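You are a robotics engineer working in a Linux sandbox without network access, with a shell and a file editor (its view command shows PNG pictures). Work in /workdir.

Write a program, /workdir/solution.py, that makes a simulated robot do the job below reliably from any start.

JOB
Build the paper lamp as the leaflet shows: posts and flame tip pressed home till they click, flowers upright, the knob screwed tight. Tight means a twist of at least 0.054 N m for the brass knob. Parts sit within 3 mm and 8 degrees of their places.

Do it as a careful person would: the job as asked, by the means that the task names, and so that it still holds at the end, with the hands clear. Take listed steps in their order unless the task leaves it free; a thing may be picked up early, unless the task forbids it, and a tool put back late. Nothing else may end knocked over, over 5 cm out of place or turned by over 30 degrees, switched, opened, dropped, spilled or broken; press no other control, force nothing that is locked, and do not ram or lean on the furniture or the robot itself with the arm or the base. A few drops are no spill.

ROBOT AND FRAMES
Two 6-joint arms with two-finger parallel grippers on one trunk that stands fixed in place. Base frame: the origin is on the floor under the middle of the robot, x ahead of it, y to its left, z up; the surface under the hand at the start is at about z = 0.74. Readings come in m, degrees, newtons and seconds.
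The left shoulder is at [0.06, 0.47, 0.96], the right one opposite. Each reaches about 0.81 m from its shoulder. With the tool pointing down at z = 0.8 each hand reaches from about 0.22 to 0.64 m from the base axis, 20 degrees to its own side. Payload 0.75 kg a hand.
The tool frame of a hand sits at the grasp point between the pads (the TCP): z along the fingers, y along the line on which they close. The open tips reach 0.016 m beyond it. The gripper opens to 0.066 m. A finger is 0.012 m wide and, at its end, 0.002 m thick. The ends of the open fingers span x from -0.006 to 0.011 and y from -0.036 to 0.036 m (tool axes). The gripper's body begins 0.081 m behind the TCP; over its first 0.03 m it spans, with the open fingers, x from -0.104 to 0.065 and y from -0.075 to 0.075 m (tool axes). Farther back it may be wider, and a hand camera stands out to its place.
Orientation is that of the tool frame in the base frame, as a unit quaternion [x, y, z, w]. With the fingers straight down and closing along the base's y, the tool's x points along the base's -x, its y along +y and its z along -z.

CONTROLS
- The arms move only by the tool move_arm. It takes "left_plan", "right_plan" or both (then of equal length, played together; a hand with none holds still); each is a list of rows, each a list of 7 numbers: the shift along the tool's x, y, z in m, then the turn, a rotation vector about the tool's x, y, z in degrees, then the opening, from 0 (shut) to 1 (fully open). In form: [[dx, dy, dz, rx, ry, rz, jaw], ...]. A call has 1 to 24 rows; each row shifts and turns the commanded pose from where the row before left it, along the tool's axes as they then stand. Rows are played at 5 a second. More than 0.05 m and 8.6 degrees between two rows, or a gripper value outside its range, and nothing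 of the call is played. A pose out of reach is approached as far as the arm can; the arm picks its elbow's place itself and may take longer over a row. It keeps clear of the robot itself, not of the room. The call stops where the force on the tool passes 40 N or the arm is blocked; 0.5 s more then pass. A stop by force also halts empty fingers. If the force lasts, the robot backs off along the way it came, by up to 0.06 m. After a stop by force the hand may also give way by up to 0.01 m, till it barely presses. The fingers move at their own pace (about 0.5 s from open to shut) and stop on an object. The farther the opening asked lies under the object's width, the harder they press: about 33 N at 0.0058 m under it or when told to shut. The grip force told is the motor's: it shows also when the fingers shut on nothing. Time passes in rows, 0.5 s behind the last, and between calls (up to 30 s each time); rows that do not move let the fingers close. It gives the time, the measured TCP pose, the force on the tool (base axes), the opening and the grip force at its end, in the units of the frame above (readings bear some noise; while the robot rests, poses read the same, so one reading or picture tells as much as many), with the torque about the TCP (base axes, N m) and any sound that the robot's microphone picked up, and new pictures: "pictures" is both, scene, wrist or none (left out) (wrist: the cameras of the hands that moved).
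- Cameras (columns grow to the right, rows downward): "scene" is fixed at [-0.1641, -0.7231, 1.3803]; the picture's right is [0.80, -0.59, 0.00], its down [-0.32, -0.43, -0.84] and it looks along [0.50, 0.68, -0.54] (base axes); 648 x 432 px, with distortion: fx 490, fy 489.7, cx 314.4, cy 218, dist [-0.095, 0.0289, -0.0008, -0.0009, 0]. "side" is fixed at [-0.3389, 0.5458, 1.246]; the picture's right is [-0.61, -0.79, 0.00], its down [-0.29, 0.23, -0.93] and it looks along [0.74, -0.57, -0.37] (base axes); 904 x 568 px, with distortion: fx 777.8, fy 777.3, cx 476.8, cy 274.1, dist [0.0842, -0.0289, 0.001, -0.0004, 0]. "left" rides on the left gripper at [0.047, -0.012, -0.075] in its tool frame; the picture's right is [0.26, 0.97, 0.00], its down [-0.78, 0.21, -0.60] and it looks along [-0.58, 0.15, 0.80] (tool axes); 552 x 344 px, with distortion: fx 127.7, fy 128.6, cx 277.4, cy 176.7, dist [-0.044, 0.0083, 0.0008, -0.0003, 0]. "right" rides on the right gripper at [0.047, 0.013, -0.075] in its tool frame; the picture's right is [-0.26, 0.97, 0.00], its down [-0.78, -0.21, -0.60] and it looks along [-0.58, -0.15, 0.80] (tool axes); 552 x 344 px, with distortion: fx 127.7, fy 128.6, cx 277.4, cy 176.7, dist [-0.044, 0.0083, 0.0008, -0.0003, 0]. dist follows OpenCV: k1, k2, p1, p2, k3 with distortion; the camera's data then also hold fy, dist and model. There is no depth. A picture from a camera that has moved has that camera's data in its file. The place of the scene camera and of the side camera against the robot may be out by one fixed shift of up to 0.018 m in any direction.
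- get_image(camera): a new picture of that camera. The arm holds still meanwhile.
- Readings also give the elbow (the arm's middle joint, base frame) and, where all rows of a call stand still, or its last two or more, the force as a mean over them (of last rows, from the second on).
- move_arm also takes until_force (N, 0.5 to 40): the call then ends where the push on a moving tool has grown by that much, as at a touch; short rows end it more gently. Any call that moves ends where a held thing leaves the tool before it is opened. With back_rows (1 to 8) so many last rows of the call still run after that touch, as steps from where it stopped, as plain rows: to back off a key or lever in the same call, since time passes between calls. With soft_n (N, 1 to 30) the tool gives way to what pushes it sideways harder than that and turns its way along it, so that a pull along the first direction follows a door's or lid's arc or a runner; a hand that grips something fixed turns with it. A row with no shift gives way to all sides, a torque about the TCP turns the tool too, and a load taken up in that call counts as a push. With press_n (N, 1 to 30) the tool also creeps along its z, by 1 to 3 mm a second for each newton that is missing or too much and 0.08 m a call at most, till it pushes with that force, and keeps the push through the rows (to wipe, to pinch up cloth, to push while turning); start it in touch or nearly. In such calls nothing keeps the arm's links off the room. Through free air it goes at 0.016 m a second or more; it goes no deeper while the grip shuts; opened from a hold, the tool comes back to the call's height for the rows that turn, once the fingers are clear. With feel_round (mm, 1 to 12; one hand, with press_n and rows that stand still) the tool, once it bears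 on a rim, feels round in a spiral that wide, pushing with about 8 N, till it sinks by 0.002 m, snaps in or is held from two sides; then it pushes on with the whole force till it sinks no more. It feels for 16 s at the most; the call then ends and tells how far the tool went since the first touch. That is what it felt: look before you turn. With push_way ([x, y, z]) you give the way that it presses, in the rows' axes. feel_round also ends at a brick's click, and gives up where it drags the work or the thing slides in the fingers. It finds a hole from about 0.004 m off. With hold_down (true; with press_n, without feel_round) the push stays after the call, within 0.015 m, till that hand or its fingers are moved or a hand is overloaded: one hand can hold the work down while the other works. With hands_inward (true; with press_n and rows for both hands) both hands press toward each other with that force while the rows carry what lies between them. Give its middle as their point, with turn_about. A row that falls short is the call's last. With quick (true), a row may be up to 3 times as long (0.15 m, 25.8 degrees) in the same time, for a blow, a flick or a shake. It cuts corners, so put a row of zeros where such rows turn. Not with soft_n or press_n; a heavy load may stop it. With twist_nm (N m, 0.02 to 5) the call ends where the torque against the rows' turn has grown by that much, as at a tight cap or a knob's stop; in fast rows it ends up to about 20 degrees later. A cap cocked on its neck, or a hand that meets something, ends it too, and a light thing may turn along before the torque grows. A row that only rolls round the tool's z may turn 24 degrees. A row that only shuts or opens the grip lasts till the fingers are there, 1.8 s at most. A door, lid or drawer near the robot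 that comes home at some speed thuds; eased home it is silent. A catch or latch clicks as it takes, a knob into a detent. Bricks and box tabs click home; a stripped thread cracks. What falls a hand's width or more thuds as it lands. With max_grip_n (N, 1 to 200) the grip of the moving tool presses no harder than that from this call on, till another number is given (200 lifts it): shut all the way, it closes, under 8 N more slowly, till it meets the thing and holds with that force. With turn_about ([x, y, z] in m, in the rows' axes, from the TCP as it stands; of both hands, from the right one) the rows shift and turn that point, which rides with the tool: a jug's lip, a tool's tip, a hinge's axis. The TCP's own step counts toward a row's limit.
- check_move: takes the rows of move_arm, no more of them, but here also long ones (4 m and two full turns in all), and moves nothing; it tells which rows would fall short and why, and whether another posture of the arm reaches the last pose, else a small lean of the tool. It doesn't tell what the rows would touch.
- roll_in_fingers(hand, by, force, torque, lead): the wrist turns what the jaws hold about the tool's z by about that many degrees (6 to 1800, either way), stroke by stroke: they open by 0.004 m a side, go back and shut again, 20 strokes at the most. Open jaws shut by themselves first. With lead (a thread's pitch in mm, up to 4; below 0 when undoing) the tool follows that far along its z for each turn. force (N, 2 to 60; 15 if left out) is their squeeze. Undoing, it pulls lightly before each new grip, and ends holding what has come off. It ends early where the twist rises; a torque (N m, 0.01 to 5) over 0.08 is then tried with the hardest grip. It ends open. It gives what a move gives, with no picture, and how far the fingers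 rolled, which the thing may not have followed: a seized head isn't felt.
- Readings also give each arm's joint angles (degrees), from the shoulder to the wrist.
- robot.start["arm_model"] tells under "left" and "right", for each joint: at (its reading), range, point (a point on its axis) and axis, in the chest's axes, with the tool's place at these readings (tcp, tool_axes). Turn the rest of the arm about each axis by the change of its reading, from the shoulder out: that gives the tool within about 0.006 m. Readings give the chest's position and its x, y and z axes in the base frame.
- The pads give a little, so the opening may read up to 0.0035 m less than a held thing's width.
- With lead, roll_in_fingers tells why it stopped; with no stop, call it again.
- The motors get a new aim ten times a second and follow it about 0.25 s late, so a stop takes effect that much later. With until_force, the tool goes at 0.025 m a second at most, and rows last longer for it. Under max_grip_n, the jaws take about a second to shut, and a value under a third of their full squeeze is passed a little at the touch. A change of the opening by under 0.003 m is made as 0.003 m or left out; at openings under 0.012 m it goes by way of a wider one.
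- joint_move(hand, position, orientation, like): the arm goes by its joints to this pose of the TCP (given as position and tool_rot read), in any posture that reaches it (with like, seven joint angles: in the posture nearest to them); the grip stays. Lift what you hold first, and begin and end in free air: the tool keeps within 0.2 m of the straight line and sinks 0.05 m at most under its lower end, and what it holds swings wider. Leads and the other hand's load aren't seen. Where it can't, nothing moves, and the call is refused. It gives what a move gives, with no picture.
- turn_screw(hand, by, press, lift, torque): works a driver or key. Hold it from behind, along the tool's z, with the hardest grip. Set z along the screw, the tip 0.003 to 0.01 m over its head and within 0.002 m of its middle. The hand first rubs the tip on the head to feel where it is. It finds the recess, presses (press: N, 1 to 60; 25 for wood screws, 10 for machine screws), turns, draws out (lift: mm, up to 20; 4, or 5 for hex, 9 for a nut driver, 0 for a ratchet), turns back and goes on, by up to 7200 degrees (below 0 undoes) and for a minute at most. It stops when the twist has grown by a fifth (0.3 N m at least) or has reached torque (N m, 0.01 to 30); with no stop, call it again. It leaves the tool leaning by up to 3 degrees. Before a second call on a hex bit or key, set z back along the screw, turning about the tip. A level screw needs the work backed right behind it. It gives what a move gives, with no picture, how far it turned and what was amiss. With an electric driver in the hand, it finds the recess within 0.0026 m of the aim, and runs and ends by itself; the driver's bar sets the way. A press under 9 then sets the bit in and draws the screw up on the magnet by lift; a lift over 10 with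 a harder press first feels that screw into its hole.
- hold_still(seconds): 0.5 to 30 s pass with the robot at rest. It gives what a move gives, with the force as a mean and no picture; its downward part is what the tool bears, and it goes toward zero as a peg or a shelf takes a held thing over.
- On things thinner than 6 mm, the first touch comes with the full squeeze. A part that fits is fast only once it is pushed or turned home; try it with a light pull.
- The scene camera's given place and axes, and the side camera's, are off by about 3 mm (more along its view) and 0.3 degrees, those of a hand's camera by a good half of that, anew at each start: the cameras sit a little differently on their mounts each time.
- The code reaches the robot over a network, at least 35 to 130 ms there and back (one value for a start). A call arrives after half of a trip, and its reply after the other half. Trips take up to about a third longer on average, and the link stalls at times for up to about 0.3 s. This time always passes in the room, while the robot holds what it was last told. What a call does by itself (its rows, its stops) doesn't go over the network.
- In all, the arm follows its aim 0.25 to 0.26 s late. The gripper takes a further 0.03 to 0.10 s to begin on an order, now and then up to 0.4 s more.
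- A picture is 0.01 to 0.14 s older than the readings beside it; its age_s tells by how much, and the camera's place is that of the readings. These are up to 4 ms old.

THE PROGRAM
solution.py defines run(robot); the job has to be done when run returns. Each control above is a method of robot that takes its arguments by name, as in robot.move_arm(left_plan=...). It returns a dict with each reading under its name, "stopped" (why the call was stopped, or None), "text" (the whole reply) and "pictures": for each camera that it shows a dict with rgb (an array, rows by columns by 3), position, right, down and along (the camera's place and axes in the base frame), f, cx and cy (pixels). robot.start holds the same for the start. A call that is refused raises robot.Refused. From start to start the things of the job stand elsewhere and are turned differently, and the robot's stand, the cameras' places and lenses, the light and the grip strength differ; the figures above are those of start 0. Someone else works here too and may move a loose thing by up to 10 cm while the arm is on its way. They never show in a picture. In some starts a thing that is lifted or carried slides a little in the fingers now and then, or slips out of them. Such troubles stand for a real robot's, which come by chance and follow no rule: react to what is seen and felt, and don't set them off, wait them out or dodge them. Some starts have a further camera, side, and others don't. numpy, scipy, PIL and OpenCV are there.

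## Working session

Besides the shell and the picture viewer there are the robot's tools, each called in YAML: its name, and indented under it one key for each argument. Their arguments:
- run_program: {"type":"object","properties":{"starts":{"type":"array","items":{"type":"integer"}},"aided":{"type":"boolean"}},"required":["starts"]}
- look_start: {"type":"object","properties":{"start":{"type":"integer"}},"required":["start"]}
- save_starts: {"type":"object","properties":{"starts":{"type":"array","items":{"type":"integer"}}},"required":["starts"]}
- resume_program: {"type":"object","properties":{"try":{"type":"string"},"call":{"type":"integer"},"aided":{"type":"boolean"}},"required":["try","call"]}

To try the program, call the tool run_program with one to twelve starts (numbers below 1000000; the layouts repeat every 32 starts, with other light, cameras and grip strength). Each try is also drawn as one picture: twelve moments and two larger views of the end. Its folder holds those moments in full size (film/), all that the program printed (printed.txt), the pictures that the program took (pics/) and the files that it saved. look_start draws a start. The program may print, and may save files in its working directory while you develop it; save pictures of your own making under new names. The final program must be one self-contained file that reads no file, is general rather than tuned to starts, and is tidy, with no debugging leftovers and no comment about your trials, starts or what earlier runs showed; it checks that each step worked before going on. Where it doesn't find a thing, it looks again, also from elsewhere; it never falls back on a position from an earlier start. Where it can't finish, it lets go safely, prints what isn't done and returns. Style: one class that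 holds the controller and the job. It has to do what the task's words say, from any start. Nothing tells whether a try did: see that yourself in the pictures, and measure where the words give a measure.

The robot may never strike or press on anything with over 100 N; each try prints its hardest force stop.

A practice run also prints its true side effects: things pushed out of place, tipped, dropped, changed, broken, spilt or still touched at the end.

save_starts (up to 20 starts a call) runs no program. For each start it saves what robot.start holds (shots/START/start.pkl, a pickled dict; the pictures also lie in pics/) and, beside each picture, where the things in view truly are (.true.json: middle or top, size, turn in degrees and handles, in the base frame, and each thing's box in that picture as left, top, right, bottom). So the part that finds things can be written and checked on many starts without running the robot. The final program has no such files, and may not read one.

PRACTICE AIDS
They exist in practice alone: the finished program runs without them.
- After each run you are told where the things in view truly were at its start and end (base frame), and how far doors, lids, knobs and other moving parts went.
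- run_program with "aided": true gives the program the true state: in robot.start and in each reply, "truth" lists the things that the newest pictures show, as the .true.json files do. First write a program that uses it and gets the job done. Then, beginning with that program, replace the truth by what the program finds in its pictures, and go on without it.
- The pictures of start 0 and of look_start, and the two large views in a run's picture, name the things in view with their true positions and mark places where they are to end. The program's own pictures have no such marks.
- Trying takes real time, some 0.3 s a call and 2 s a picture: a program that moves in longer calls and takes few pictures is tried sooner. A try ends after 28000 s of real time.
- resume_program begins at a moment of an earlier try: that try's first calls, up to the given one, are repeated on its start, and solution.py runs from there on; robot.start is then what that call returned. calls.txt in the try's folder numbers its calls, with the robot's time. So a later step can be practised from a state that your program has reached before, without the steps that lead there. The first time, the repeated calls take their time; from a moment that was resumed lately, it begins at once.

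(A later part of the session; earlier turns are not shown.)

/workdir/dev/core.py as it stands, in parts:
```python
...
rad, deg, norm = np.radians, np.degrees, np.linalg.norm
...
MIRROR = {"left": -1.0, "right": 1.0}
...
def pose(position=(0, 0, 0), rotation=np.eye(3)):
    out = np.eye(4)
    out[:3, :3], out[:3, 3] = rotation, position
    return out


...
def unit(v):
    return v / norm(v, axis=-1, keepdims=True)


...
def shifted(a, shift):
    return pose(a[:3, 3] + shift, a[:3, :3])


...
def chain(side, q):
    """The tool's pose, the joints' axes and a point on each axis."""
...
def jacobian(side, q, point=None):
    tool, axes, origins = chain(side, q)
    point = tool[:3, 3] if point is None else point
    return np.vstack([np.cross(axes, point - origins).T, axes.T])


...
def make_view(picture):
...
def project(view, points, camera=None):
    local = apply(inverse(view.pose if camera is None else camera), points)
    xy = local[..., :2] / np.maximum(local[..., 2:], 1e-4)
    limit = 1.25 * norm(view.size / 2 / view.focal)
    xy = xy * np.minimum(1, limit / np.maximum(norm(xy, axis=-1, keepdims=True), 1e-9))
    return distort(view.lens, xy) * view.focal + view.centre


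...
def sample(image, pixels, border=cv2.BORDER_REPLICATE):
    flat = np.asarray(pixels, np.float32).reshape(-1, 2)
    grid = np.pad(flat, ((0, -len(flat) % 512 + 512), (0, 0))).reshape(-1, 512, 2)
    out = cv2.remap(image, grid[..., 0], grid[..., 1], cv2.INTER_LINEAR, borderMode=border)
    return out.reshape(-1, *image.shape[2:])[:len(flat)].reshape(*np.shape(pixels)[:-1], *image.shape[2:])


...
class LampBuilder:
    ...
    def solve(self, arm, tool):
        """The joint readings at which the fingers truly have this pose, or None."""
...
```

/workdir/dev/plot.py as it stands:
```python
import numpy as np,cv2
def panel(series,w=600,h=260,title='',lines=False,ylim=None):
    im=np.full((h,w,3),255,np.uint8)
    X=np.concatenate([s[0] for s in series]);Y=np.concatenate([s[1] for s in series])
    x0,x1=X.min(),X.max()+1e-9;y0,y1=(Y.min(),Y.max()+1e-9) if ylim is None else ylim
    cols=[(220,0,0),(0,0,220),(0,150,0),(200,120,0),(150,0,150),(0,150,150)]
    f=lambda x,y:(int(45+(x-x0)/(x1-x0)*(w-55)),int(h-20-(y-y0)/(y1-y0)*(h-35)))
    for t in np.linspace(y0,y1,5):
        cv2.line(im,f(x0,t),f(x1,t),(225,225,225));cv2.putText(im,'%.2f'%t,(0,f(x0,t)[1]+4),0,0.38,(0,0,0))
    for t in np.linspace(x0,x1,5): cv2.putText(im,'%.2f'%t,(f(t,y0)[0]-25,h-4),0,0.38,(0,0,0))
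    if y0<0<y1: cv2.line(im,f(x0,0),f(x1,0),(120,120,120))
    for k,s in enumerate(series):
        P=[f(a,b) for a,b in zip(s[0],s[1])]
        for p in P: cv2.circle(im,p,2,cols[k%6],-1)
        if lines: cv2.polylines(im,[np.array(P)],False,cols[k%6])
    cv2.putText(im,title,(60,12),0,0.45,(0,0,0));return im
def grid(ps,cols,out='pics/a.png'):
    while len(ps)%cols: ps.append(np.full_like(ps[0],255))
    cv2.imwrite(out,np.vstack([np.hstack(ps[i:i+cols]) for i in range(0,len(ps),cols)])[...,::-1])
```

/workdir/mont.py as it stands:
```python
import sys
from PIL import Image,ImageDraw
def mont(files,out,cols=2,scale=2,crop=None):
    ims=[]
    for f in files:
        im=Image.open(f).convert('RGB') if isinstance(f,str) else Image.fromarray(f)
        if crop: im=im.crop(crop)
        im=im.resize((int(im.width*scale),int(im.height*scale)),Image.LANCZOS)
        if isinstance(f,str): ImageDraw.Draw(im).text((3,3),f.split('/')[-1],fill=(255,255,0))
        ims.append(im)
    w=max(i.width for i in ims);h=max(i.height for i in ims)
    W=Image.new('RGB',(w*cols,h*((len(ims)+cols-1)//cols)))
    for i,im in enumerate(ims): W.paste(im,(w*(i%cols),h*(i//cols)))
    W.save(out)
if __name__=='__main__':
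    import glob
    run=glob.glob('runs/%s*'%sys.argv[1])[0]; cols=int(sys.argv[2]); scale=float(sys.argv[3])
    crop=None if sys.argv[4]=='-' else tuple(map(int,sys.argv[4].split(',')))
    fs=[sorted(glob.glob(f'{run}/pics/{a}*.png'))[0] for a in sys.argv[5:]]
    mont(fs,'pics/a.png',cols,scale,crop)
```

run_program:
  starts: [1,9,12]
  aided: true

```text
start 1: the program ran to its end; ended at 371 s after 264 calls; force stops 0; side effects: none; picture: runs/009_start1/film.png
truly, at the start (base frame, m): battery candle middle [0.449, 0.113, 0.773], turned 136.0 degrees; paper pane middle [0.585, 0.035, 0.815], turned 0.0 degrees; paper pane middle [0.585, 0.083, 0.815], turned 0.0 degrees; paper pane middle [0.585, 0.131, 0.815], turned 0.0 degrees; paper pane middle [0.585, 0.179, 0.815], turned 0.0 degrees; lattice lid middle [0.508, -0.478, 0.758], turned -44.0 degrees; flame tip middle [0.396, -0.149, 0.749], turned 162.0 degrees; grooved post middle [0.445, -0.289, 0.766], turned -137.0 degrees; grooved post middle [0.493, -0.289, 0.766], turned -137.0 degrees; grooved post middle [0.541, -0.289, 0.766], turned -137.0 degrees; grooved post middle [0.589, -0.289, 0.766], turned -137.0 degrees; brass knob middle [0.424, 0.254, 0.759], turned -125.0 degrees; lamp base middle [0.57, -0.1, 0.762], turned -90.0 degrees; grey craft board middle [0.535, -0.1, 0.758], turned -90.0 degrees; bunch of keys middle [0.499, 0.429, 0.743], turned 22.0 degrees; wind-up radio crank middle [0.616, 0.407, 0.839], turned to -0.0 degrees (shut 0.0, open 360.0)
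truly, at the end (base frame, m): battery candle middle [0.449, 0.113, 0.773], turned 136.0 degrees; paper pane middle [0.585, 0.035, 0.815], turned 0.0 degrees; paper pane middle [0.585, 0.083, 0.815], turned 0.0 degrees; paper pane middle [0.585, 0.131, 0.815], turned 0.0 degrees; paper pane middle [0.585, 0.179, 0.815], turned 0.0 degrees; lattice lid middle [0.508, -0.478, 0.758], turned -44.0 degrees; flame tip middle [0.396, -0.149, 0.749], turned 162.0 degrees; grooved post middle [0.445, -0.289, 0.766], turned -137.0 degrees; grooved post middle [0.493, -0.289, 0.766], turned -137.0 degrees; grooved post middle [0.541, -0.289, 0.766], turned -137.0 degrees; grooved post middle [0.589, -0.289, 0.766], turned -137.0 degrees; brass knob middle [0.424, 0.254, 0.759], turned -125.0 degrees; bunch of keys middle [0.499, 0.429, 0.743], turned 22.0 degrees; wind-up radio crank middle [0.616, 0.407, 0.839], turned to -0.0 degrees (shut 0.0, open 360.0); wind-up radio mode switch middle [0.58, 0.409, 0.771], slid to 0.0 (shut 0.0, open 0.016); wind-up radio middle [0.608, 0.439, 0.782], turned -76.0 degrees
truly, parts that move: wind-up radio crank turns from 0 (shut) to 360 (open) degrees: -0 at the start, -0 to -0 on the way, -0 at the end; wind-up radio mode switch slides from 0 (shut) to 16 (open) mm: 0 at the start, 0 to 0 on the way, 0 at the end; calculator clear button slides from 0 (shut) to 2 (open) mm: -0 at the start, -0 to -0 on the way, -0 at the end; calculator equals button slides from 0 (shut) to 2 (open) mm: -0 at the start, -0 to -0 on the way, -0 at the end; right pencil drawer slides from 0 (shut) to 300 (open) mm: 0 at the start, 0 to 0 on the way, 0 at the end; spares drawer slides from 0 (shut) to 95 (open) mm: 0 at the start, 0 to 0 on the way,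 0 at the end

start 9: the program ran to its end; ended at 387 s after 265 calls; force stops 0; side effects: none; picture: runs/009_start9/film.png
truly, at the start (base frame, m): battery candle middle [0.399, 0.042, 0.769], turned 95.0 degrees; paper pane middle [0.585, 0.185, 0.815], turned 0.0 degrees; paper pane middle [0.585, 0.233, 0.815], turned 0.0 degrees; paper pane middle [0.585, 0.281, 0.815], turned 0.0 degrees; paper pane middle [0.585, 0.329, 0.815], turned 0.0 degrees; lattice lid middle [0.48, -0.348, 0.758], turned -92.0 degrees; flame tip middle [0.586, 0.155, 0.757], turned -15.0 degrees; grooved post middle [0.445, -0.139, 0.766], turned -146.0 degrees; grooved post middle [0.493, -0.139, 0.766], turned -146.0 degrees; grooved post middle [0.541, -0.139, 0.766], turned -146.0 degrees; grooved post middle [0.589, -0.139, 0.766], turned -146.0 degrees; brass knob middle [0.403, 0.22, 0.751], turned -145.0 degrees; lamp base middle [0.57, 0.05, 0.762], turned -90.0 degrees; grey craft board middle [0.535, 0.05, 0.758], turned -90.0 degrees; right pencil drawer middle [0.592, -0.038, 0.652], slid to 0.0 (shut 0.0, open 0.3); calculator clear button middle [0.691, 0.24, 0.756], slid to -0.0 (shut 0.0, open 0.002)
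truly, at the end (base frame, m): battery candle middle [0.399, 0.042, 0.769], turned 95.0 degrees; paper pane middle [0.585, 0.185, 0.815], turned 0.0 degrees; paper pane middle [0.585, 0.233, 0.815], turned 0.0 degrees; paper pane middle [0.585, 0.281, 0.815], turned 0.0 degrees; paper pane middle [0.585, 0.329, 0.815], turned 0.0 degrees; lattice lid middle [0.48, -0.348, 0.758], turned -92.0 degrees; flame tip middle [0.586, 0.155, 0.757], turned -15.0 degrees; grooved post middle [0.445, -0.139, 0.766], turned -146.0 degrees; grooved post middle [0.493, -0.139, 0.766], turned -146.0 degrees; grooved post middle [0.541, -0.139, 0.766], turned -146.0 degrees; grooved post middle [0.589, -0.139, 0.766], turned -146.0 degrees; brass knob middle [0.403, 0.22, 0.751], turned -145.0 degrees; spares drawer middle [0.531, -0.654, 1.024], slid to 0.0 (shut 0.0, open 0.095); washers drawer middle [0.531, -0.654, 1.083], slid to 0.0 (shut 0.0, open 0.095); cells drawer middle [0.531, -0.654, 1.142], slid to -0.0 (shut 0.0, open 0.095); bunch of keys middle [0.473, 0.6, 0.743], turned -1.0 degrees
truly, parts that move: right pencil drawer slides from 0 (shut) to 300 (open) mm: 0 at the start, 0 to 0 on the way, 0 at the end; calculator clear button slides from 0 (shut) to 2 (open) mm: -0 at the start, -0 to -0 on the way, -0 at the end; wind-up radio crank turns from 0 (shut) to 360 (open) degrees: -0 at the start, -0 to -0 on the way, -0 at the end; spares drawer slides from 0 (shut) to 95 (open) mm: 0 at the start, 0 to 0 on the way, 0 at the end; washers drawer slides from 0 (shut) to 95 (open) mm: 0 at the start, 0 to 0 on the way, 0 at the end; cells drawer slides from 0 (shut) to 95 (open) mm: -0 at the start, -0 to -0 on the way, -0 at the end; calculator zero button slides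 from 0 (shut) to 2 (open) mm: -0 at the start, -0 to -0 on the way, -0 at the end; calculator equals button slides from 0 (shut) to 2 (open) mm: -0 at the start, -0 to -0 on the way, -0 at the end

start 12: the program ran to its end; ended at 398 s after 264 calls; force stops 0; side effects: none; picture: runs/009_start12/film.png
truly, at the start (base frame, m): battery candle middle [0.351, 0.013, 0.77], turned 90.0 degrees; paper pane middle [0.535, 0.035, 0.815], turned 0.0 degrees; paper pane middle [0.535, 0.083, 0.815], turned 0.0 degrees; paper pane middle [0.535, 0.131, 0.815], turned 0.0 degrees; paper pane middle [0.535, 0.179, 0.815], turned 0.0 degrees; lattice lid middle [0.494, -0.534, 0.758], turned 132.0 degrees; flame tip middle [0.42, 0.168, 0.757], turned 61.0 degrees; grooved post middle [0.395, -0.289, 0.766], turned -148.0 degrees; grooved post middle [0.443, -0.289, 0.766], turned -148.0 degrees; grooved post middle [0.491, -0.289, 0.766], turned -148.0 degrees; grooved post middle [0.539, -0.289, 0.766], turned -148.0 degrees; brass knob middle [0.46, 0.22, 0.759], turned -131.0 degrees; grey craft board middle [0.485, -0.1, 0.758], turned -90.0 degrees; wind-up radio crank middle [0.542, 0.403, 0.839], turned to -0.0 degrees (shut 0.0, open 360.0); lamp base middle [0.52, -0.1, 0.762], turned -90.0 degrees; calculator clear button middle [0.641, 0.091, 0.756], slid to -0.0 (shut 0.0, open 0.002)
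truly, at the end (base frame, m): battery candle middle [0.351, 0.013, 0.77], turned 90.0 degrees; paper pane middle [0.535, 0.035, 0.815], turned 0.0 degrees; paper pane middle [0.535, 0.083, 0.815], turned 0.0 degrees; paper pane middle [0.535, 0.131, 0.815], turned 0.0 degrees; paper pane middle [0.535, 0.179, 0.815], turned 0.0 degrees; lattice lid middle [0.494, -0.534, 0.758], turned 132.0 degrees; flame tip middle [0.42, 0.168, 0.757], turned 61.0 degrees; grooved post middle [0.395, -0.289, 0.766], turned -148.0 degrees; grooved post middle [0.443, -0.289, 0.766], turned -148.0 degrees; grooved post middle [0.491, -0.289, 0.766], turned -148.0 degrees; grooved post middle [0.539, -0.289, 0.766], turned -148.0 degrees; brass knob middle [0.46, 0.22, 0.759], turned -131.0 degrees; bunch of keys middle [0.427, 0.474, 0.743], turned 14.0 degrees; wind-up radio crank middle [0.542, 0.403, 0.839], turned to -0.0 degrees (shut 0.0, open 360.0); wind-up radio mode switch middle [0.511, 0.421, 0.771], slid to 0.0 (shut 0.0, open 0.016); wind-up radio middle [0.549, 0.435, 0.782], turned -102.0 degrees
truly, parts that move: wind-up radio crank turns from 0 (shut) to 360 (open) degrees: -0 at the start, -0 to -0 on the way, -0 at the end; calculator clear button slides from 0 (shut) to 2 (open) mm: -0 at the start, -0 to -0 on the way, -0 at the end; calculator zero button slides from 0 (shut) to 2 (open) mm: -0 at the start, -0 to -0 on the way, -0 at the end; calculator plus button slides from 0 (shut) to 2 (open) mm: -0 at the start, -0 to -0 on the way, -0 at the end; calculator equals button slides from 0 (shut) to 2 (open) mm: -0 at the start, -0 to -0 on the way, -0 at the end; wind-up radio mode switch slides from 0 (shut) to 16 (open) mm: 0 at the start, 0 to 0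 on the way, 0 at the end
```

```bash
cd /workdir && cat > dev/t14.py <<'EOF'
import pickle,numpy as np,sys
sys.path.insert(0,'dev')
from plot import *
from core import *
np.set_printoptions(precision=2,suppress=True,linewidth=200,floatmode='fixed',sign=' ')
ps=[];D={}
def feats(side,q):
    T,ax,o=chain(side,q); pts=[(o[0]+o[2])/2,(o[2]+o[3])/2,o[3]+T[:3,2]*0.09]; m=[0.8,0.85,0.9]
    g=np.zeros(6)
    for k in range(6):
        for i,(p,mm) in enumerate(zip(pts,m)):
            if k<=[1,3,5][i]: g[k]+=ax[k]@np.cross(p-o[k],-Z*9.81*mm)
    return g
rows=[]
for s in (1,9,12):
    L=pickle.load(open(f'runs/009_start{s}/log.pkl','rb'))
    print(s,[ (i,e['stopped']) for i,e in enumerate(L) if e['stopped']])
    for i,e in enumerate(L):
        if e['tag'] in('a','b'):
            d=np.sign(e['aim']-L[i-1]['aim']); h=L[i+1]
            rows.append((s,e['side'],d,deg(e['aim']-e['q']),deg(h['aim']-h['q']),feats(e['side'],e['q']),i,e['q']))
d=np.array([r[2] for r in rows]);l0=np.array([r[3] for r in rows]);l1=np.array([r[4] for r in rows]);g=np.array([r[5] for r in rows])
print('settle move rms',np.sqrt(((l1-l0)**2).mean(0)),'signed',((l0-l1)*d).mean(0))
key=[(r[0],r[1]) for r in rows];keys=sorted(set(key))
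for k in range(6):
    ps.append(panel([(g[m,k],l0[m,k]) for m in (d[:,k]>0,d[:,k]<0)],600,280,'joint %d lead vs gravity'%k,ylim=(-1.6,1.2)))
    for kk in keys+[None]:
        m=np.array([a==kk or kk is None for a in key])
        A=np.c_[np.ones(m.sum()),g[m,k],d[m,k],d[m,k]*np.abs(g[m,k])]
        c=np.linalg.lstsq(A,l0[m,k],rcond=1e-6)[0]; print(k,kk,c,'res %.3f'%np.std(l0[m,k]-A@c))
grid(ps,3)
EOF
python3 dev/t14.py
```

```text
1 []
9 []
12 []
settle move rms [ 0.06  0.06  0.08  0.09  0.10  0.07] signed [ 0.02  0.03  0.05  0.05  0.05  0.02]
0 (1, 'left') [-0.33  0.00  0.16  0.00] res 0.272
0 (1, 'right') [ 0.03  0.00  0.15  0.00] res 0.174
0 (9, 'left') [-0.04  0.00  0.13  0.00] res 0.197
0 (9, 'right') [ 0.05  0.00  0.14  0.00] res 0.285
0 (12, 'left') [ 0.16  0.00  0.13  0.00] res 0.249
0 (12, 'right') [-0.03  0.00  0.13  0.00] res 0.224
0 None [-0.03  0.00  0.14  0.00] res 0.282
1 (1, 'left') [-0.04 -0.14  0.19  0.08] res 0.263
1 (1, 'right') [ 0.22 -0.11  0.20  0.08] res 0.193
1 (9, 'left') [ 0.46 -0.15  0.24  0.08] res 0.224
1 (9, 'right') [ 0.54 -0.11  0.07  0.11] res 0.271
1 (12, 'left') [ 0.63 -0.11  0.17  0.08] res 0.202
1 (12, 'right') [ 0.52 -0.12  0.21  0.08] res 0.163
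1 None [ 0.43 -0.13  0.17  0.09] res 0.355
2 (1, 'left') [ 0.15 -0.16  0.25  0.05] res 0.183
2 (1, 'right') [-1.15  0.30  1.23 -0.20] res 0.251
2 (9, 'left') [ 1.42 -0.37  0.49 -0.01] res 0.333
2 (9, 'right') [-1.04  0.20  0.25  0.03] res 0.432
2 (12, 'left') [ 0.65 -0.28  0.22  0.07] res 0.168
2 (12, 'right') [-1.11  0.24  0.49 -0.00] res 0.252
2 None [-0.35  0.03  0.56 -0.03] res 0.348
3 (1, 'left') [ 1.04 -0.30  0.18  0.27] res 0.354
3 (1, 'right') [ 0.15  0.36  0.19  0.02] res 0.385
3 (9, 'left') [-0.03  0.23  0.24 -0.05] res 0.327
3 (9, 'right') [-0.22  1.00  0.14  0.03] res 0.635
3 (12, 'left') [-0.11  0.21  0.17  0.11] res 0.386
3 (12, 'right') [-0.17  0.77  0.24  0.07] res 0.471
3 None [ 0.11  0.36  0.18  0.13] res 0.640
4 (1, 'left') [ 0.26 -0.01  0.33 -0.47] res 0.339
4 (1, 'right') [-0.15  0.16  0.20  0.19] res 0.227
4 (9, 'left') [-0.01 -0.00  0.21  0.15] res 0.283
4 (9, 'right') [ 0.06  0.05  0.17  0.05] res 0.325
4 (12, 'left') [ 0.00  0.76  0.17  0.05] res 0.297
4 (12, 'right') [-0.06 -0.11  0.20  0.26] res 0.248
4 None [ 0.02  0.05  0.21  0.07] res 0.323
5 (1, 'left') [-0.47 -0.00  0.19  0.00] res 0.470
5 (1, 'right') [ 0.01 -0.00  0.19  0.00] res 0.377
5 (9, 'left') [ 0.02  0.00  0.20  0.00] res 0.304
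5 (9, 'right') [ 0.20  0.00  0.19  0.00] res 0.570
5 (12, 'left') [ 0.27  0.00  0.17  0.00] res 0.357
5 (12, 'right') [ 0.04  0.00  0.17  0.00] res 0.507
5 None [ 0.01  0.00  0.19  0.00] res 0.500
```

View /workdir/pics/a.png

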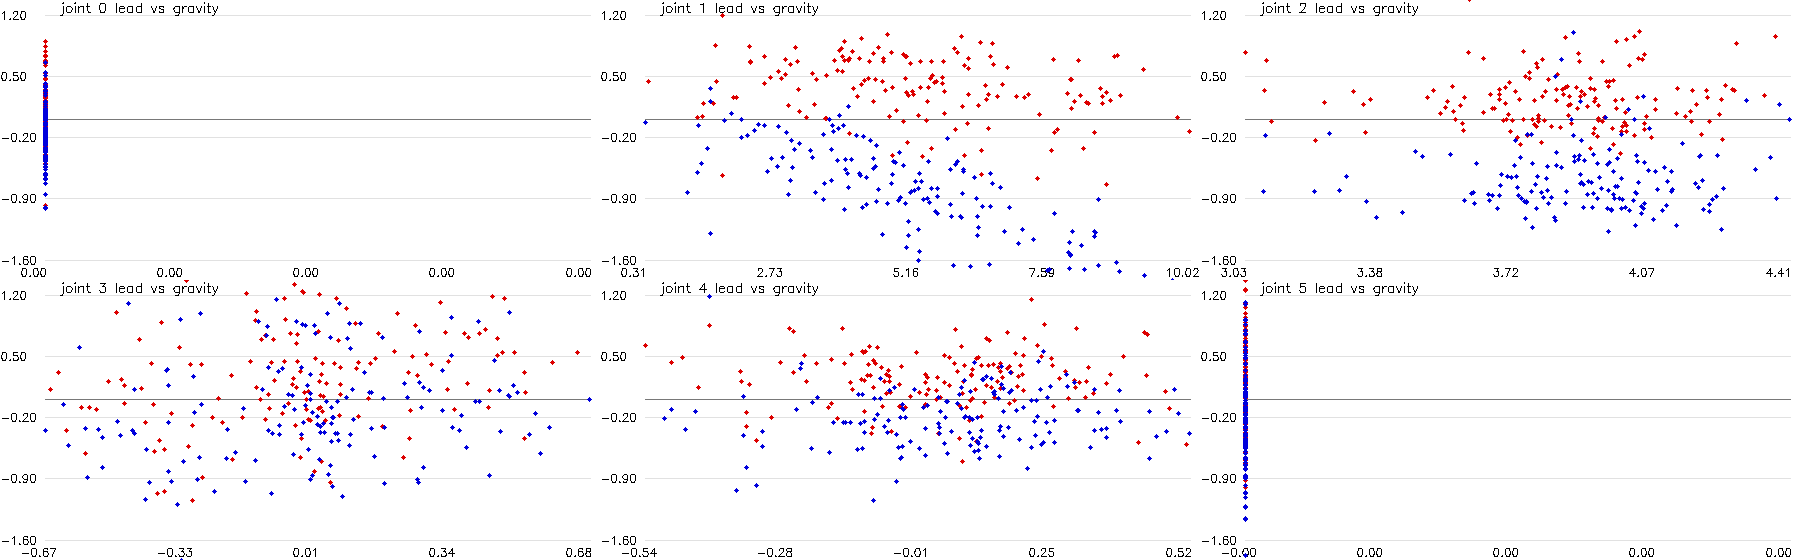

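```bash
cd /workdir && cat > dev/t15.py <<'EOF'
exec(open('dev/t14.py').read().split("for k in range(6):\n    ps")[0])
n=len(rows); nk=len(keys)
def build(l,use_E=True):
    A=np.zeros((n,6,6*nk+24)); 
    for i,r in enumerate(rows):
        J=jacobian(r[1],r[7],np.array([0.3,0,1.0])); kk=keys.index(key[i])
        if use_E: A[i,:,6*kk:6*kk+6]=deg(np.linalg.inv(J))
        for k in range(6): A[i,k,6*nk+4*k:6*nk+4*k+4]=[0,g[i,k],d[i,k],d[i,k]*abs(g[i,k])]
    W=np.array([1/.08,1/.1,1/.13,1/.25,1/.17,1/.25])
    c=np.linalg.lstsq((A*W[:,None]).reshape(6*n,-1),(l*W).ravel(),rcond=1e-9)[0]
    return c,l-A@c
for l in (l0,l1):
    c,res=build(l); print(c[6*nk:].reshape(6,4).round(3).tolist()); print('res',res.std(0))
    print(c[:6*nk].reshape(-1,6)*[1e3,1e3,1e3,57.3,57.3,57.3])
c,res=build(l0)
cart=np.array([jacobian(r[1],r[7])@rad(x) for r,x in zip(rows,res)]); print('cart',cart.std(0)*[1e3,1e3,1e3,57.3,57.3,57.3])
for kk in keys:
    m=np.array([a==kk for a in key]); print(kk,'band',(res[m]*d[m]).mean(0),'std',res[m].std(0))
ps=[]
for k in range(6):
    ps.append(panel([(np.arange(n),cart[:,k]*[1e3,1e3,1e3,57.3,57.3,57.3][k])],600,240,'cart %d'%k))
for k in range(6):
    ps.append(panel([(g[m,k]+1e-3*np.arange(m.sum())*(k in(0,5)),res[m,k]) for m in (d[:,k]>0,d[:,k]<0)],600,240,'joint %d res vs gravity'%k))
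grid(ps,3)
EOF
python3 dev/t15.py
```

```text
1 []
9 []
12 []
settle move rms [ 0.06  0.06  0.08  0.09  0.10  0.07] signed [ 0.02  0.03  0.05  0.05  0.05  0.02]
[[-0.0, 0.0, 0.146, -0.0], [0.0, -0.138, 0.177, 0.086], [0.0, -0.108, 0.597, -0.041], [0.0, -0.556, 0.176, 0.102], [0.0, -0.357, 0.207, 0.044], [0.0, -0.0, 0.184, 0.0]]
res [ 0.16  0.18  0.23  0.20  0.21  0.26]
[[ -1.03  -0.29   3.27  -0.67   0.82  -0.02]
 [ -1.13  -0.70  -6.85  -0.59   0.65  -0.01]
 [ -0.87   1.24  -6.72   0.59   0.70   0.04]
 [ -0.71  -1.46 -10.18  -1.10   0.70   0.09]
 [ -0.10  -0.19  -8.60   0.85   0.68   0.04]
 [ -0.10  -1.08  -8.94  -0.92   0.57  -0.01]]
[[-0.0, 0.0, 0.128, -0.0], [0.0, -0.14, 0.132, 0.089], [-0.0, -0.104, 0.602, -0.054], [-0.0, -0.548, 0.127, 0.12], [0.0, -0.373, 0.164, 0.0], [0.0, -0.0, 0.16, 0.0]]
res [ 0.15  0.18  0.24  0.21  0.21  0.26]
[[ -0.94  -0.28   3.29  -0.65   0.79  -0.05]
 [ -1.13  -0.70  -6.91  -0.59   0.66  -0.01]
 [ -0.86   1.23  -6.67   0.59   0.70   0.03]
 [ -0.71  -1.36 -10.00  -1.07   0.73   0.08]
 [ -0.13  -0.18  -8.50   0.84   0.66   0.03]
 [  0.01  -0.95  -8.73  -0.89   0.55  -0.03]]
cart [ 0.79  0.77  0.90  0.16  0.15  0.14]
(1, 'left') band [ 0.02 -0.03 -0.01  0.04  0.03  0.01] std [ 0.15  0.13  0.17  0.18  0.19  0.24]
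(1, 'right') band [ 0.01  0.00  0.02 -0.02  0.01  0.01] std [ 0.16  0.18  0.21  0.19  0.21  0.25]
(9, 'left') band [-0.01  0.01  0.02  0.02  0.02  0.02] std [ 0.18  0.21  0.27  0.18  0.22  0.29]
(9, 'right') band [ 0.01  0.03 -0.10 -0.07 -0.04 -0.00] std [ 0.17  0.25  0.34  0.23  0.25  0.28]
(12, 'left') band [-0.01 -0.02  0.05 -0.02 -0.05 -0.02] std [ 0.15  0.13  0.16  0.20  0.19  0.22]
(12, 'right') band [-0.01  0.01  0.03  0.04  0.03 -0.01] std [ 0.14  0.12  0.17  0.20  0.18  0.26]
```

View /workdir/pics/a.png

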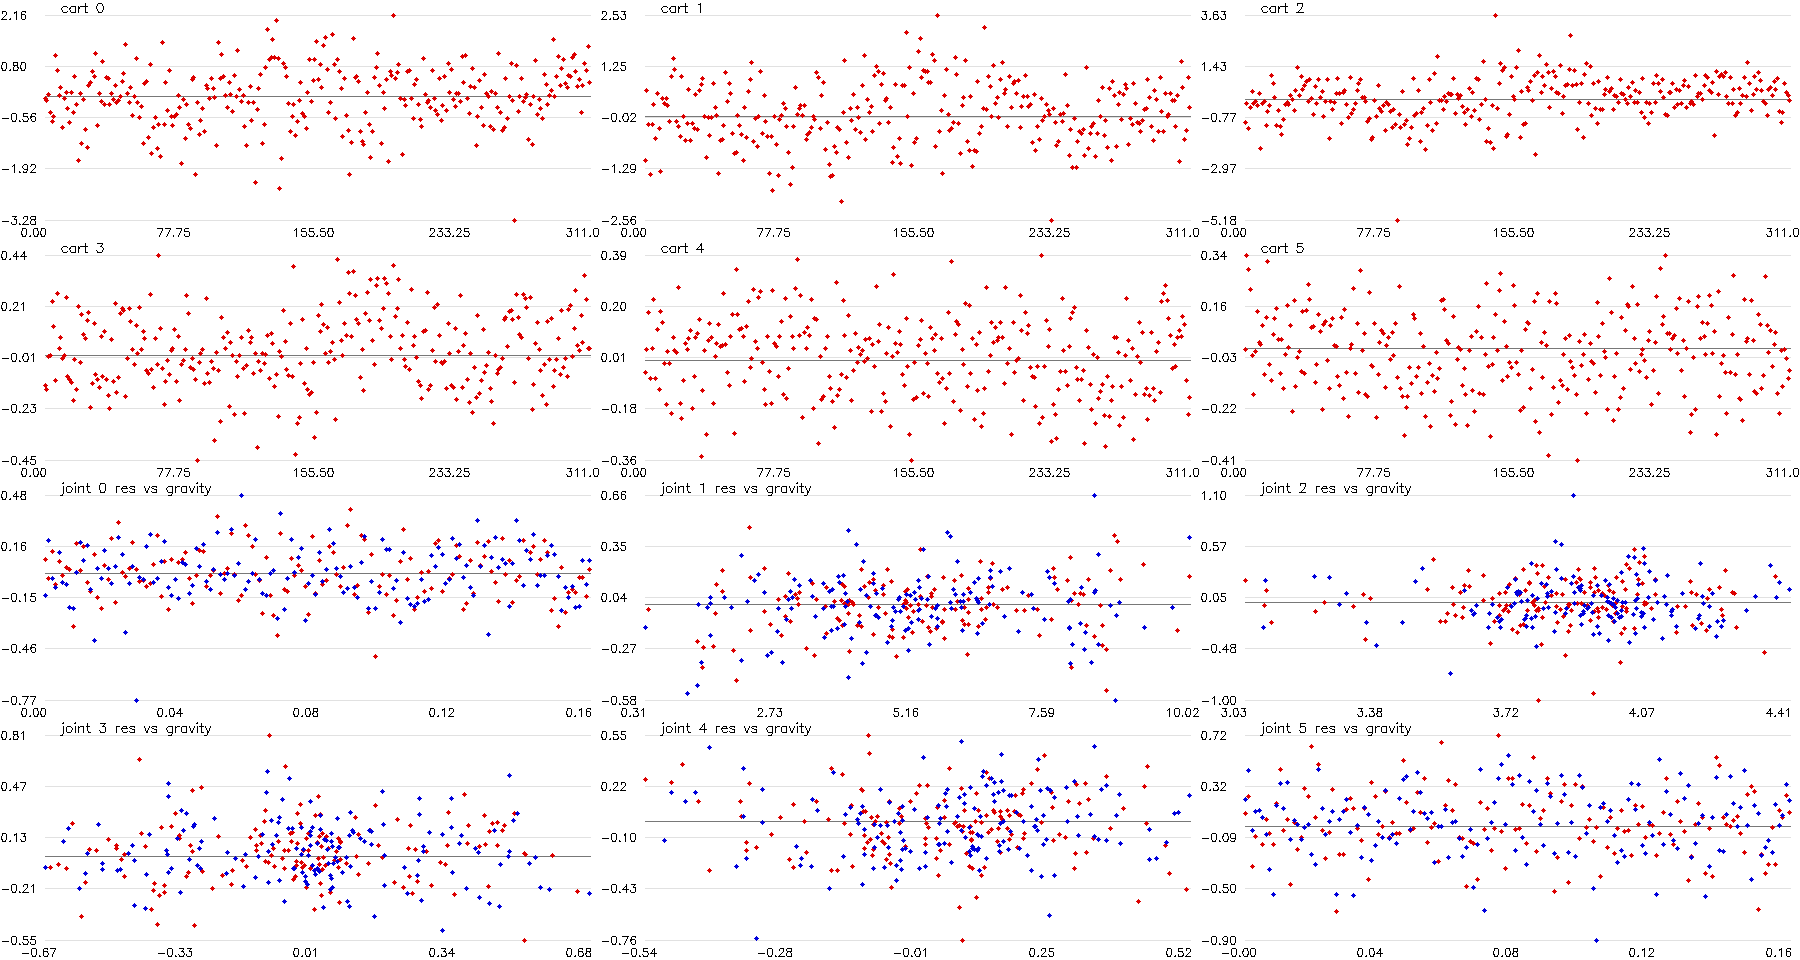

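```bash
cd /workdir
cat > dev/t16.py <<'EOF'
import pickle,numpy as np,sys
sys.path.insert(0,'dev');sys.path.insert(0,'.')
from mont import mont
L=pickle.load(open('runs/006_start14/log.pkl','rb'))
print([(i,e['side'],e['width']) for i,e in enumerate(L)])
def br(a): return (255*(a/255.)**0.6).astype(np.uint8)
mont([br(L[i]['pic']['rgb']) for i in (14,13,27,26)],'pics/a.png',2,2.0,(60,60,500,344))
EOF
python3 dev/t16.py
```

```text
[(0, 'right', 0.0659), (1, 'right', 0.0659), (2, 'right', 0.0659), (3, 'right', 0.0659), (4, 'right', 0.0659), (5, 'right', 0.0659), (6, 'right', 0.0659), (7, 'right', 0.0659), (8, 'right', 0.0659), (9, 'right', 0.0659), (10, 'right', 0.05), (11, 'right', 0.0329), (12, 'right', 0.0159), (13, 'right', 0.0), (14, 'right', 0.0659), (15, 'left', 0.0659), (16, 'left', 0.0659), (17, 'left', 0.0659), (18, 'left', 0.0659), (19, 'left', 0.0659), (20, 'left', 0.0659), (21, 'left', 0.0659), (22, 'left', 0.0659), (23, 'left', 0.05), (24, 'left', 0.0329), (25, 'left', 0.0159), (26, 'left', 0.0), (27, 'left', 0.0659)]
```

View /workdir/pics/a.png

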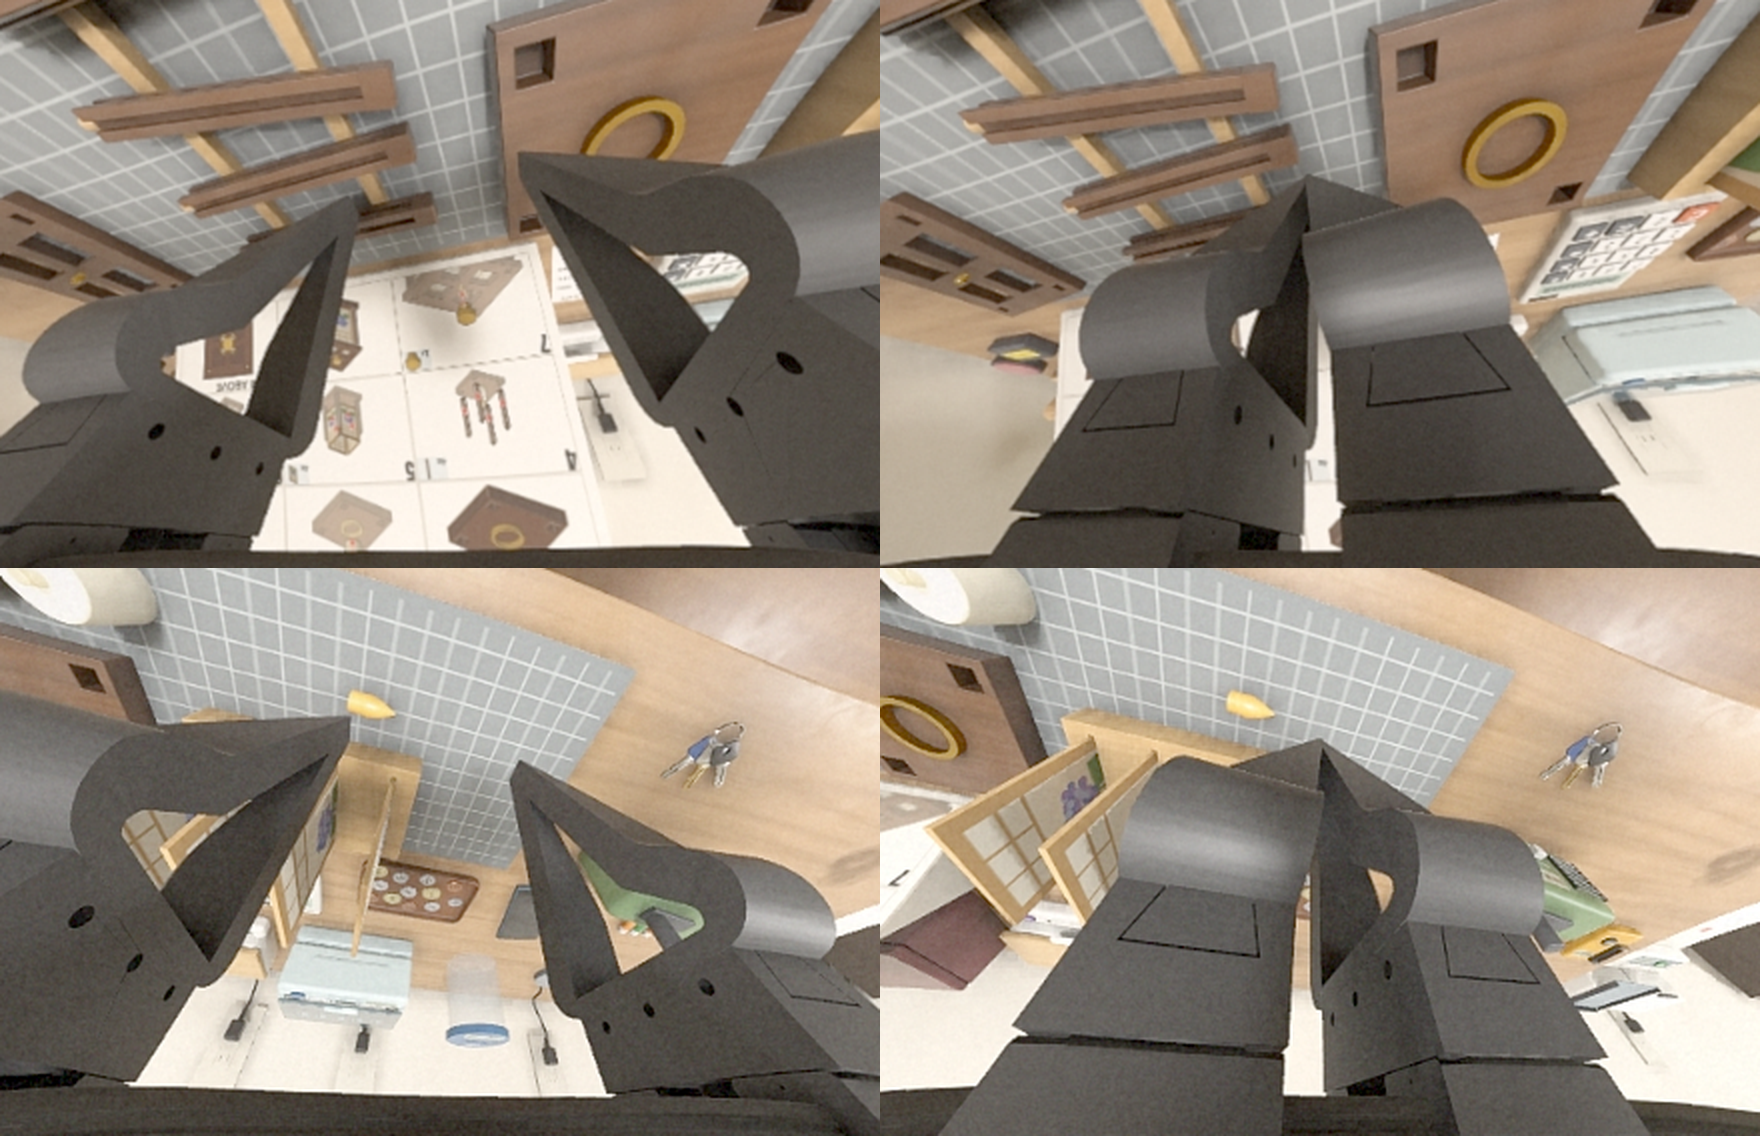

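```bash
cd /workdir && cat > dev/t17.py <<'EOF'
import pickle,numpy as np,sys
sys.path.insert(0,'dev');sys.path.insert(0,'.')
from core import *
ims=[]
for s in (14,7):
  L=pickle.load(open(f'runs/006_start{s}/log.pkl','rb'))
  for i in (14,27):
    e=L[i]; v=make_view(e['pic']); v.pose=e['mount'].copy(); print(v.pose[:3,3]); v.pose[:3,3]=[0.047,0.013*MIRROR[e['side']],-0.075]
    for sg in (-1,1):
        zz,xx=np.meshgrid(np.arange(0.025,-0.085,-0.00025),np.arange(-0.035,0.05,0.00025),indexing='ij')
        P=np.stack([xx,0*xx+sg*0.033,zz],-1); im=sample(v.rgb,project(v,P)); im=(255*(np.clip(im,0,255)/255)**0.5).astype(np.uint8).copy()
        for x in np.arange(-0.03,0.05,0.01):
            for z in np.arange(0.02,-0.085,-0.01):
                cv2.drawMarker(im,(int(round((x+0.035)/0.00025)),int(round((0.025-z)/0.00025))),(255,0,0) if abs(x)+abs(z)<1e-6 else (0,255,255),cv2.MARKER_CROSS,5)
        ims.append(im)
cv2.imwrite('pics/a.png',np.vstack([np.hstack(ims[:4]),np.hstack(ims[4:])])[...,::-1])
EOF
python3 dev/t17.py
```

```text
[ 0.04694168  0.01017452 -0.0751676 ]
[ 0.04793683 -0.01204001 -0.07550946]
[ 0.04638009  0.01023951 -0.07508136]
[ 0.04788054 -0.01203542 -0.07559453]
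```

View /workdir/pics/a.png

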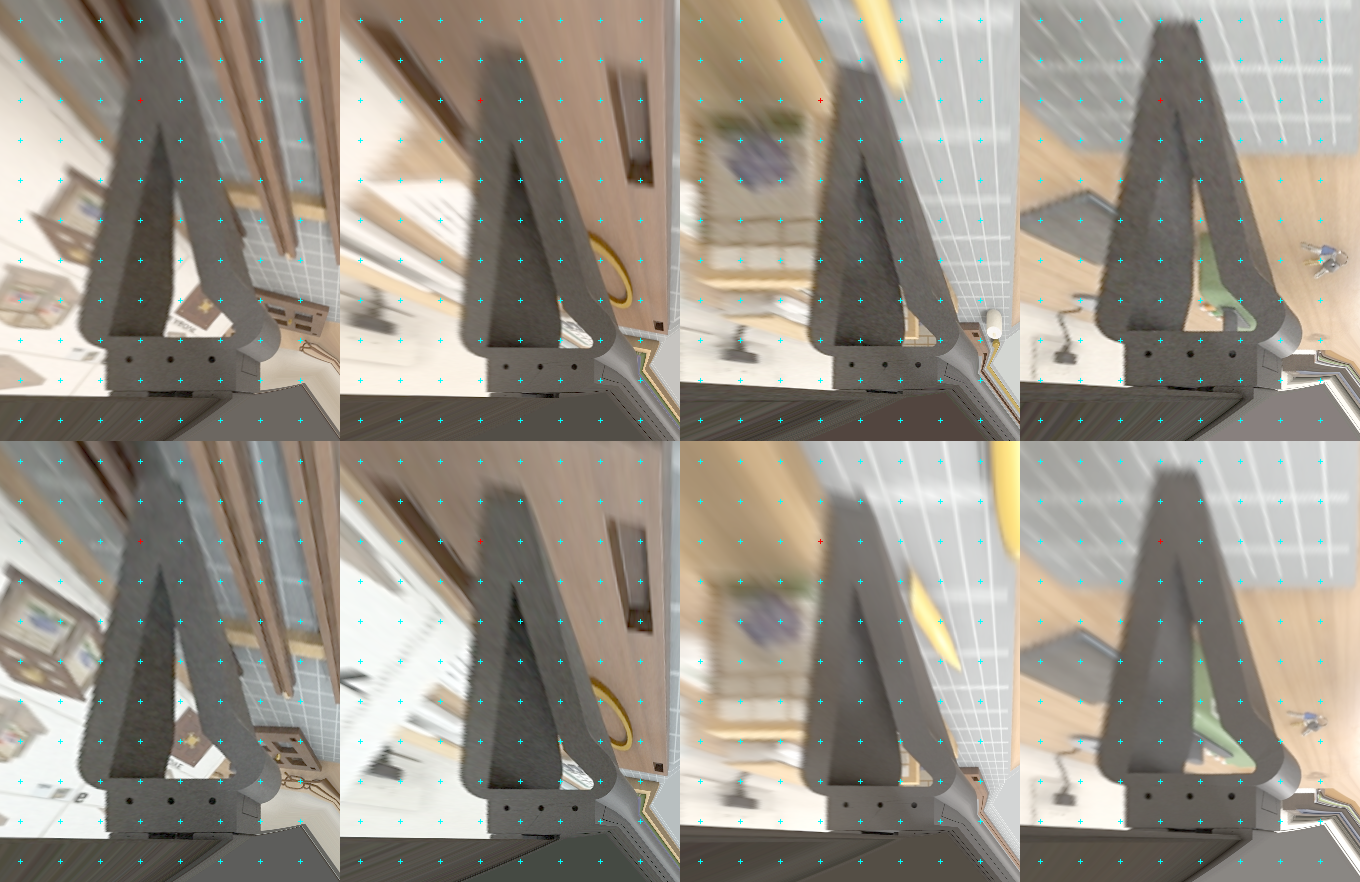

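```bash
cd /workdir && cat > dev/t18.py <<'EOF'
import pickle,numpy as np,sys
sys.path.insert(0,'dev');sys.path.insert(0,'.')
from core import *
from mont import mont
np.set_printoptions(precision=2,suppress=True,linewidth=200,floatmode='fixed',sign=' ')
V=[]
for n,s in enumerate((14,7,2,15)):
  L=pickle.load(open(f'runs/006_start{s}/log.pkl','rb'))
  for i in (0,2,5,10,11,12,13,14,15,17,19,23,24,25,26,27):
    if i>=len(L): continue
    e=L[i]; v=make_view(e['pic']); v.pose=e['mount'].copy(); v.k=2*n+(e['side']=='left'); v.w=e['width']; v.side=e['side']; V.append(v)
# params mm: a0x,a0y,a1x,a1y, tipz, b0x, c0y, c1x,c1y, bulge x,z,r
p=np.r_[-1,0,-17,3,16,8,2,26,16,25,-55,10,np.zeros(24)]
for k in range(8): p[12+3*k+1]=1.5 if k%2 else 2.5
def segs(p,w,sg):
    a0=[p[0],p[1],p[4]];a1=[p[2],p[3],-50];b0=[p[5],p[1],p[4]];c0=[p[5],p[6],p[4]];c1=[p[7],p[8],-35]
    return (np.array([(a0,a1),(a0,b0),(c0,c1)])*1e-3+[0,w/2,0])*[1,sg,1]
def pts(p,v):
    cam=shifted(v.pose,p[12+3*v.k:15+3*v.k]*1e-3); P=[];T=[]
    for sg in(-1,1):
        S=segs(p,v.w,sg); near=sg*MIRROR[v.side]>0
        for n,(a,b) in enumerate(S):
            if n==0 and v.w<0.03: continue
            if n==1 and (v.w<0.03): continue
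            t={0:np.linspace(0.08,0.95,16),1:np.linspace(0.3,0.7,3),2:np.linspace(0.03,0.45,12)}[n]
            P.append(a+t[:,None]*(b-a)); T.append(np.tile(unit(b-a),(len(t),1)))
        if v.w<0.035:
            c=np.array([p[9],0,p[10]])*1e-3; d=(cam[:3,3]-c)*[1,0,1]; an=np.arctan2(d[2],d[0])+np.arccos(p[11]*1e-3/norm(d))
            y=(v.w/2+np.linspace(0.008,0.018,6))*sg; P.append(np.c_[0*y+c[0]+p[11]*1e-3*np.cos(an),y,0*y+c[2]+p[11]*1e-3*np.sin(an)]); T.append(np.tile(Y,(6,1)))
    P=np.vstack(P);T=np.vstack(T); px=project(v,P,cam); al=unit(project(v,P+T*1e-4,cam)-px)
    return px,al[:,::-1]*[1,-1]
p0=p.copy(); sig=np.r_[3,1,4,4,0.01,3,1,5,6,5,5,2,np.full(24,1.5)]
for reach in (12,12,8,8,5,5,3,3,2,2,2):
    A=[];r=[];W=[]
    for v in V:
        px,ac=pts(p,v); off=np.arange(-reach,reach+.1,.25); g=v.rgb.mean(2)
        line=px[:,None]+ac[:,None]*off[:,None]; s=np.abs(sample(g,line+.5*ac[:,None])-sample(g,line-.5*ac[:,None]))
        k=(s*np.exp(-.5*(off/reach*1.5)**2)).argmax(1); o=off[k]; st=s[np.arange(len(k)),k]
        J=np.zeros((len(px),len(p)))
        for a in [*range(12),*range(12+3*v.k,15+3*v.k)]:
            q=p.copy();q[a]+=.01; J[:,a]=((pts(q,v)[0]-px)*ac).sum(1)/.01
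        A.append(J);r.append(o);W.append(np.minimum(st/15,1)**2)
    A=np.vstack(A);r=np.concatenate(r);W=np.concatenate(W);d=np.zeros(len(p))
    for _ in range(6):
        w=W/(1+((r-A@d)/(reach/4))**2)**2; d=np.linalg.solve(A.T@(A*w[:,None])+np.diag(1/sig**2),A.T@(w*r)+(p0-p)/sig**2)
    p=p+d
print(p[:12],'\n',p[12:].reshape(-1,3),np.median(np.abs(r[W>.5])))
for k in range(8): print([v for v in V if v.k==k][0].pose[:3,3]*1e3+p[12+3*k:15+3*k])
ims=[]
for v in [V[i] for i in (7,4,6,15,12,14)]:
    im=cv2.resize((255*(v.rgb/255)**.6).astype(np.uint8),None,fx=2,fy=2,interpolation=cv2.INTER_CUBIC)
    for a in pts(p,v)[0]: cv2.circle(im,tuple(np.round(a*2+.5).astype(int)),1,(255,0,0),-1)
    ims.append(im[220:600,280:840])
mont(ims,'pics/a.png',3,1)
EOF
python3 dev/t18.py
```

```text
[ -0.58  -0.02 -23.74   6.32  16.00   9.30   1.61  20.44  21.00  41.24 -81.18   7.49] 
 [[-0.31  2.34  0.95]
 [-1.79  0.68  0.16]
 [ 0.05  2.25  0.71]
 [-1.27 -0.04  0.65]
 [ 2.67  3.91 -2.20]
 [-0.50  1.21  2.51]
 [ 2.61  1.58  1.40]
 [-0.65 -0.43  0.99]] 0.25
[ 46.63  12.51 -74.22]
[ 46.15 -11.36 -75.35]
[ 46.43  12.49 -74.38]
[ 46.61 -12.08 -74.94]
[ 48.88  14.04 -76.99]
[ 47.30 -10.72 -72.99]
[ 48.87  11.81 -73.16]
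[ 47.13 -12.31 -74.53]
```

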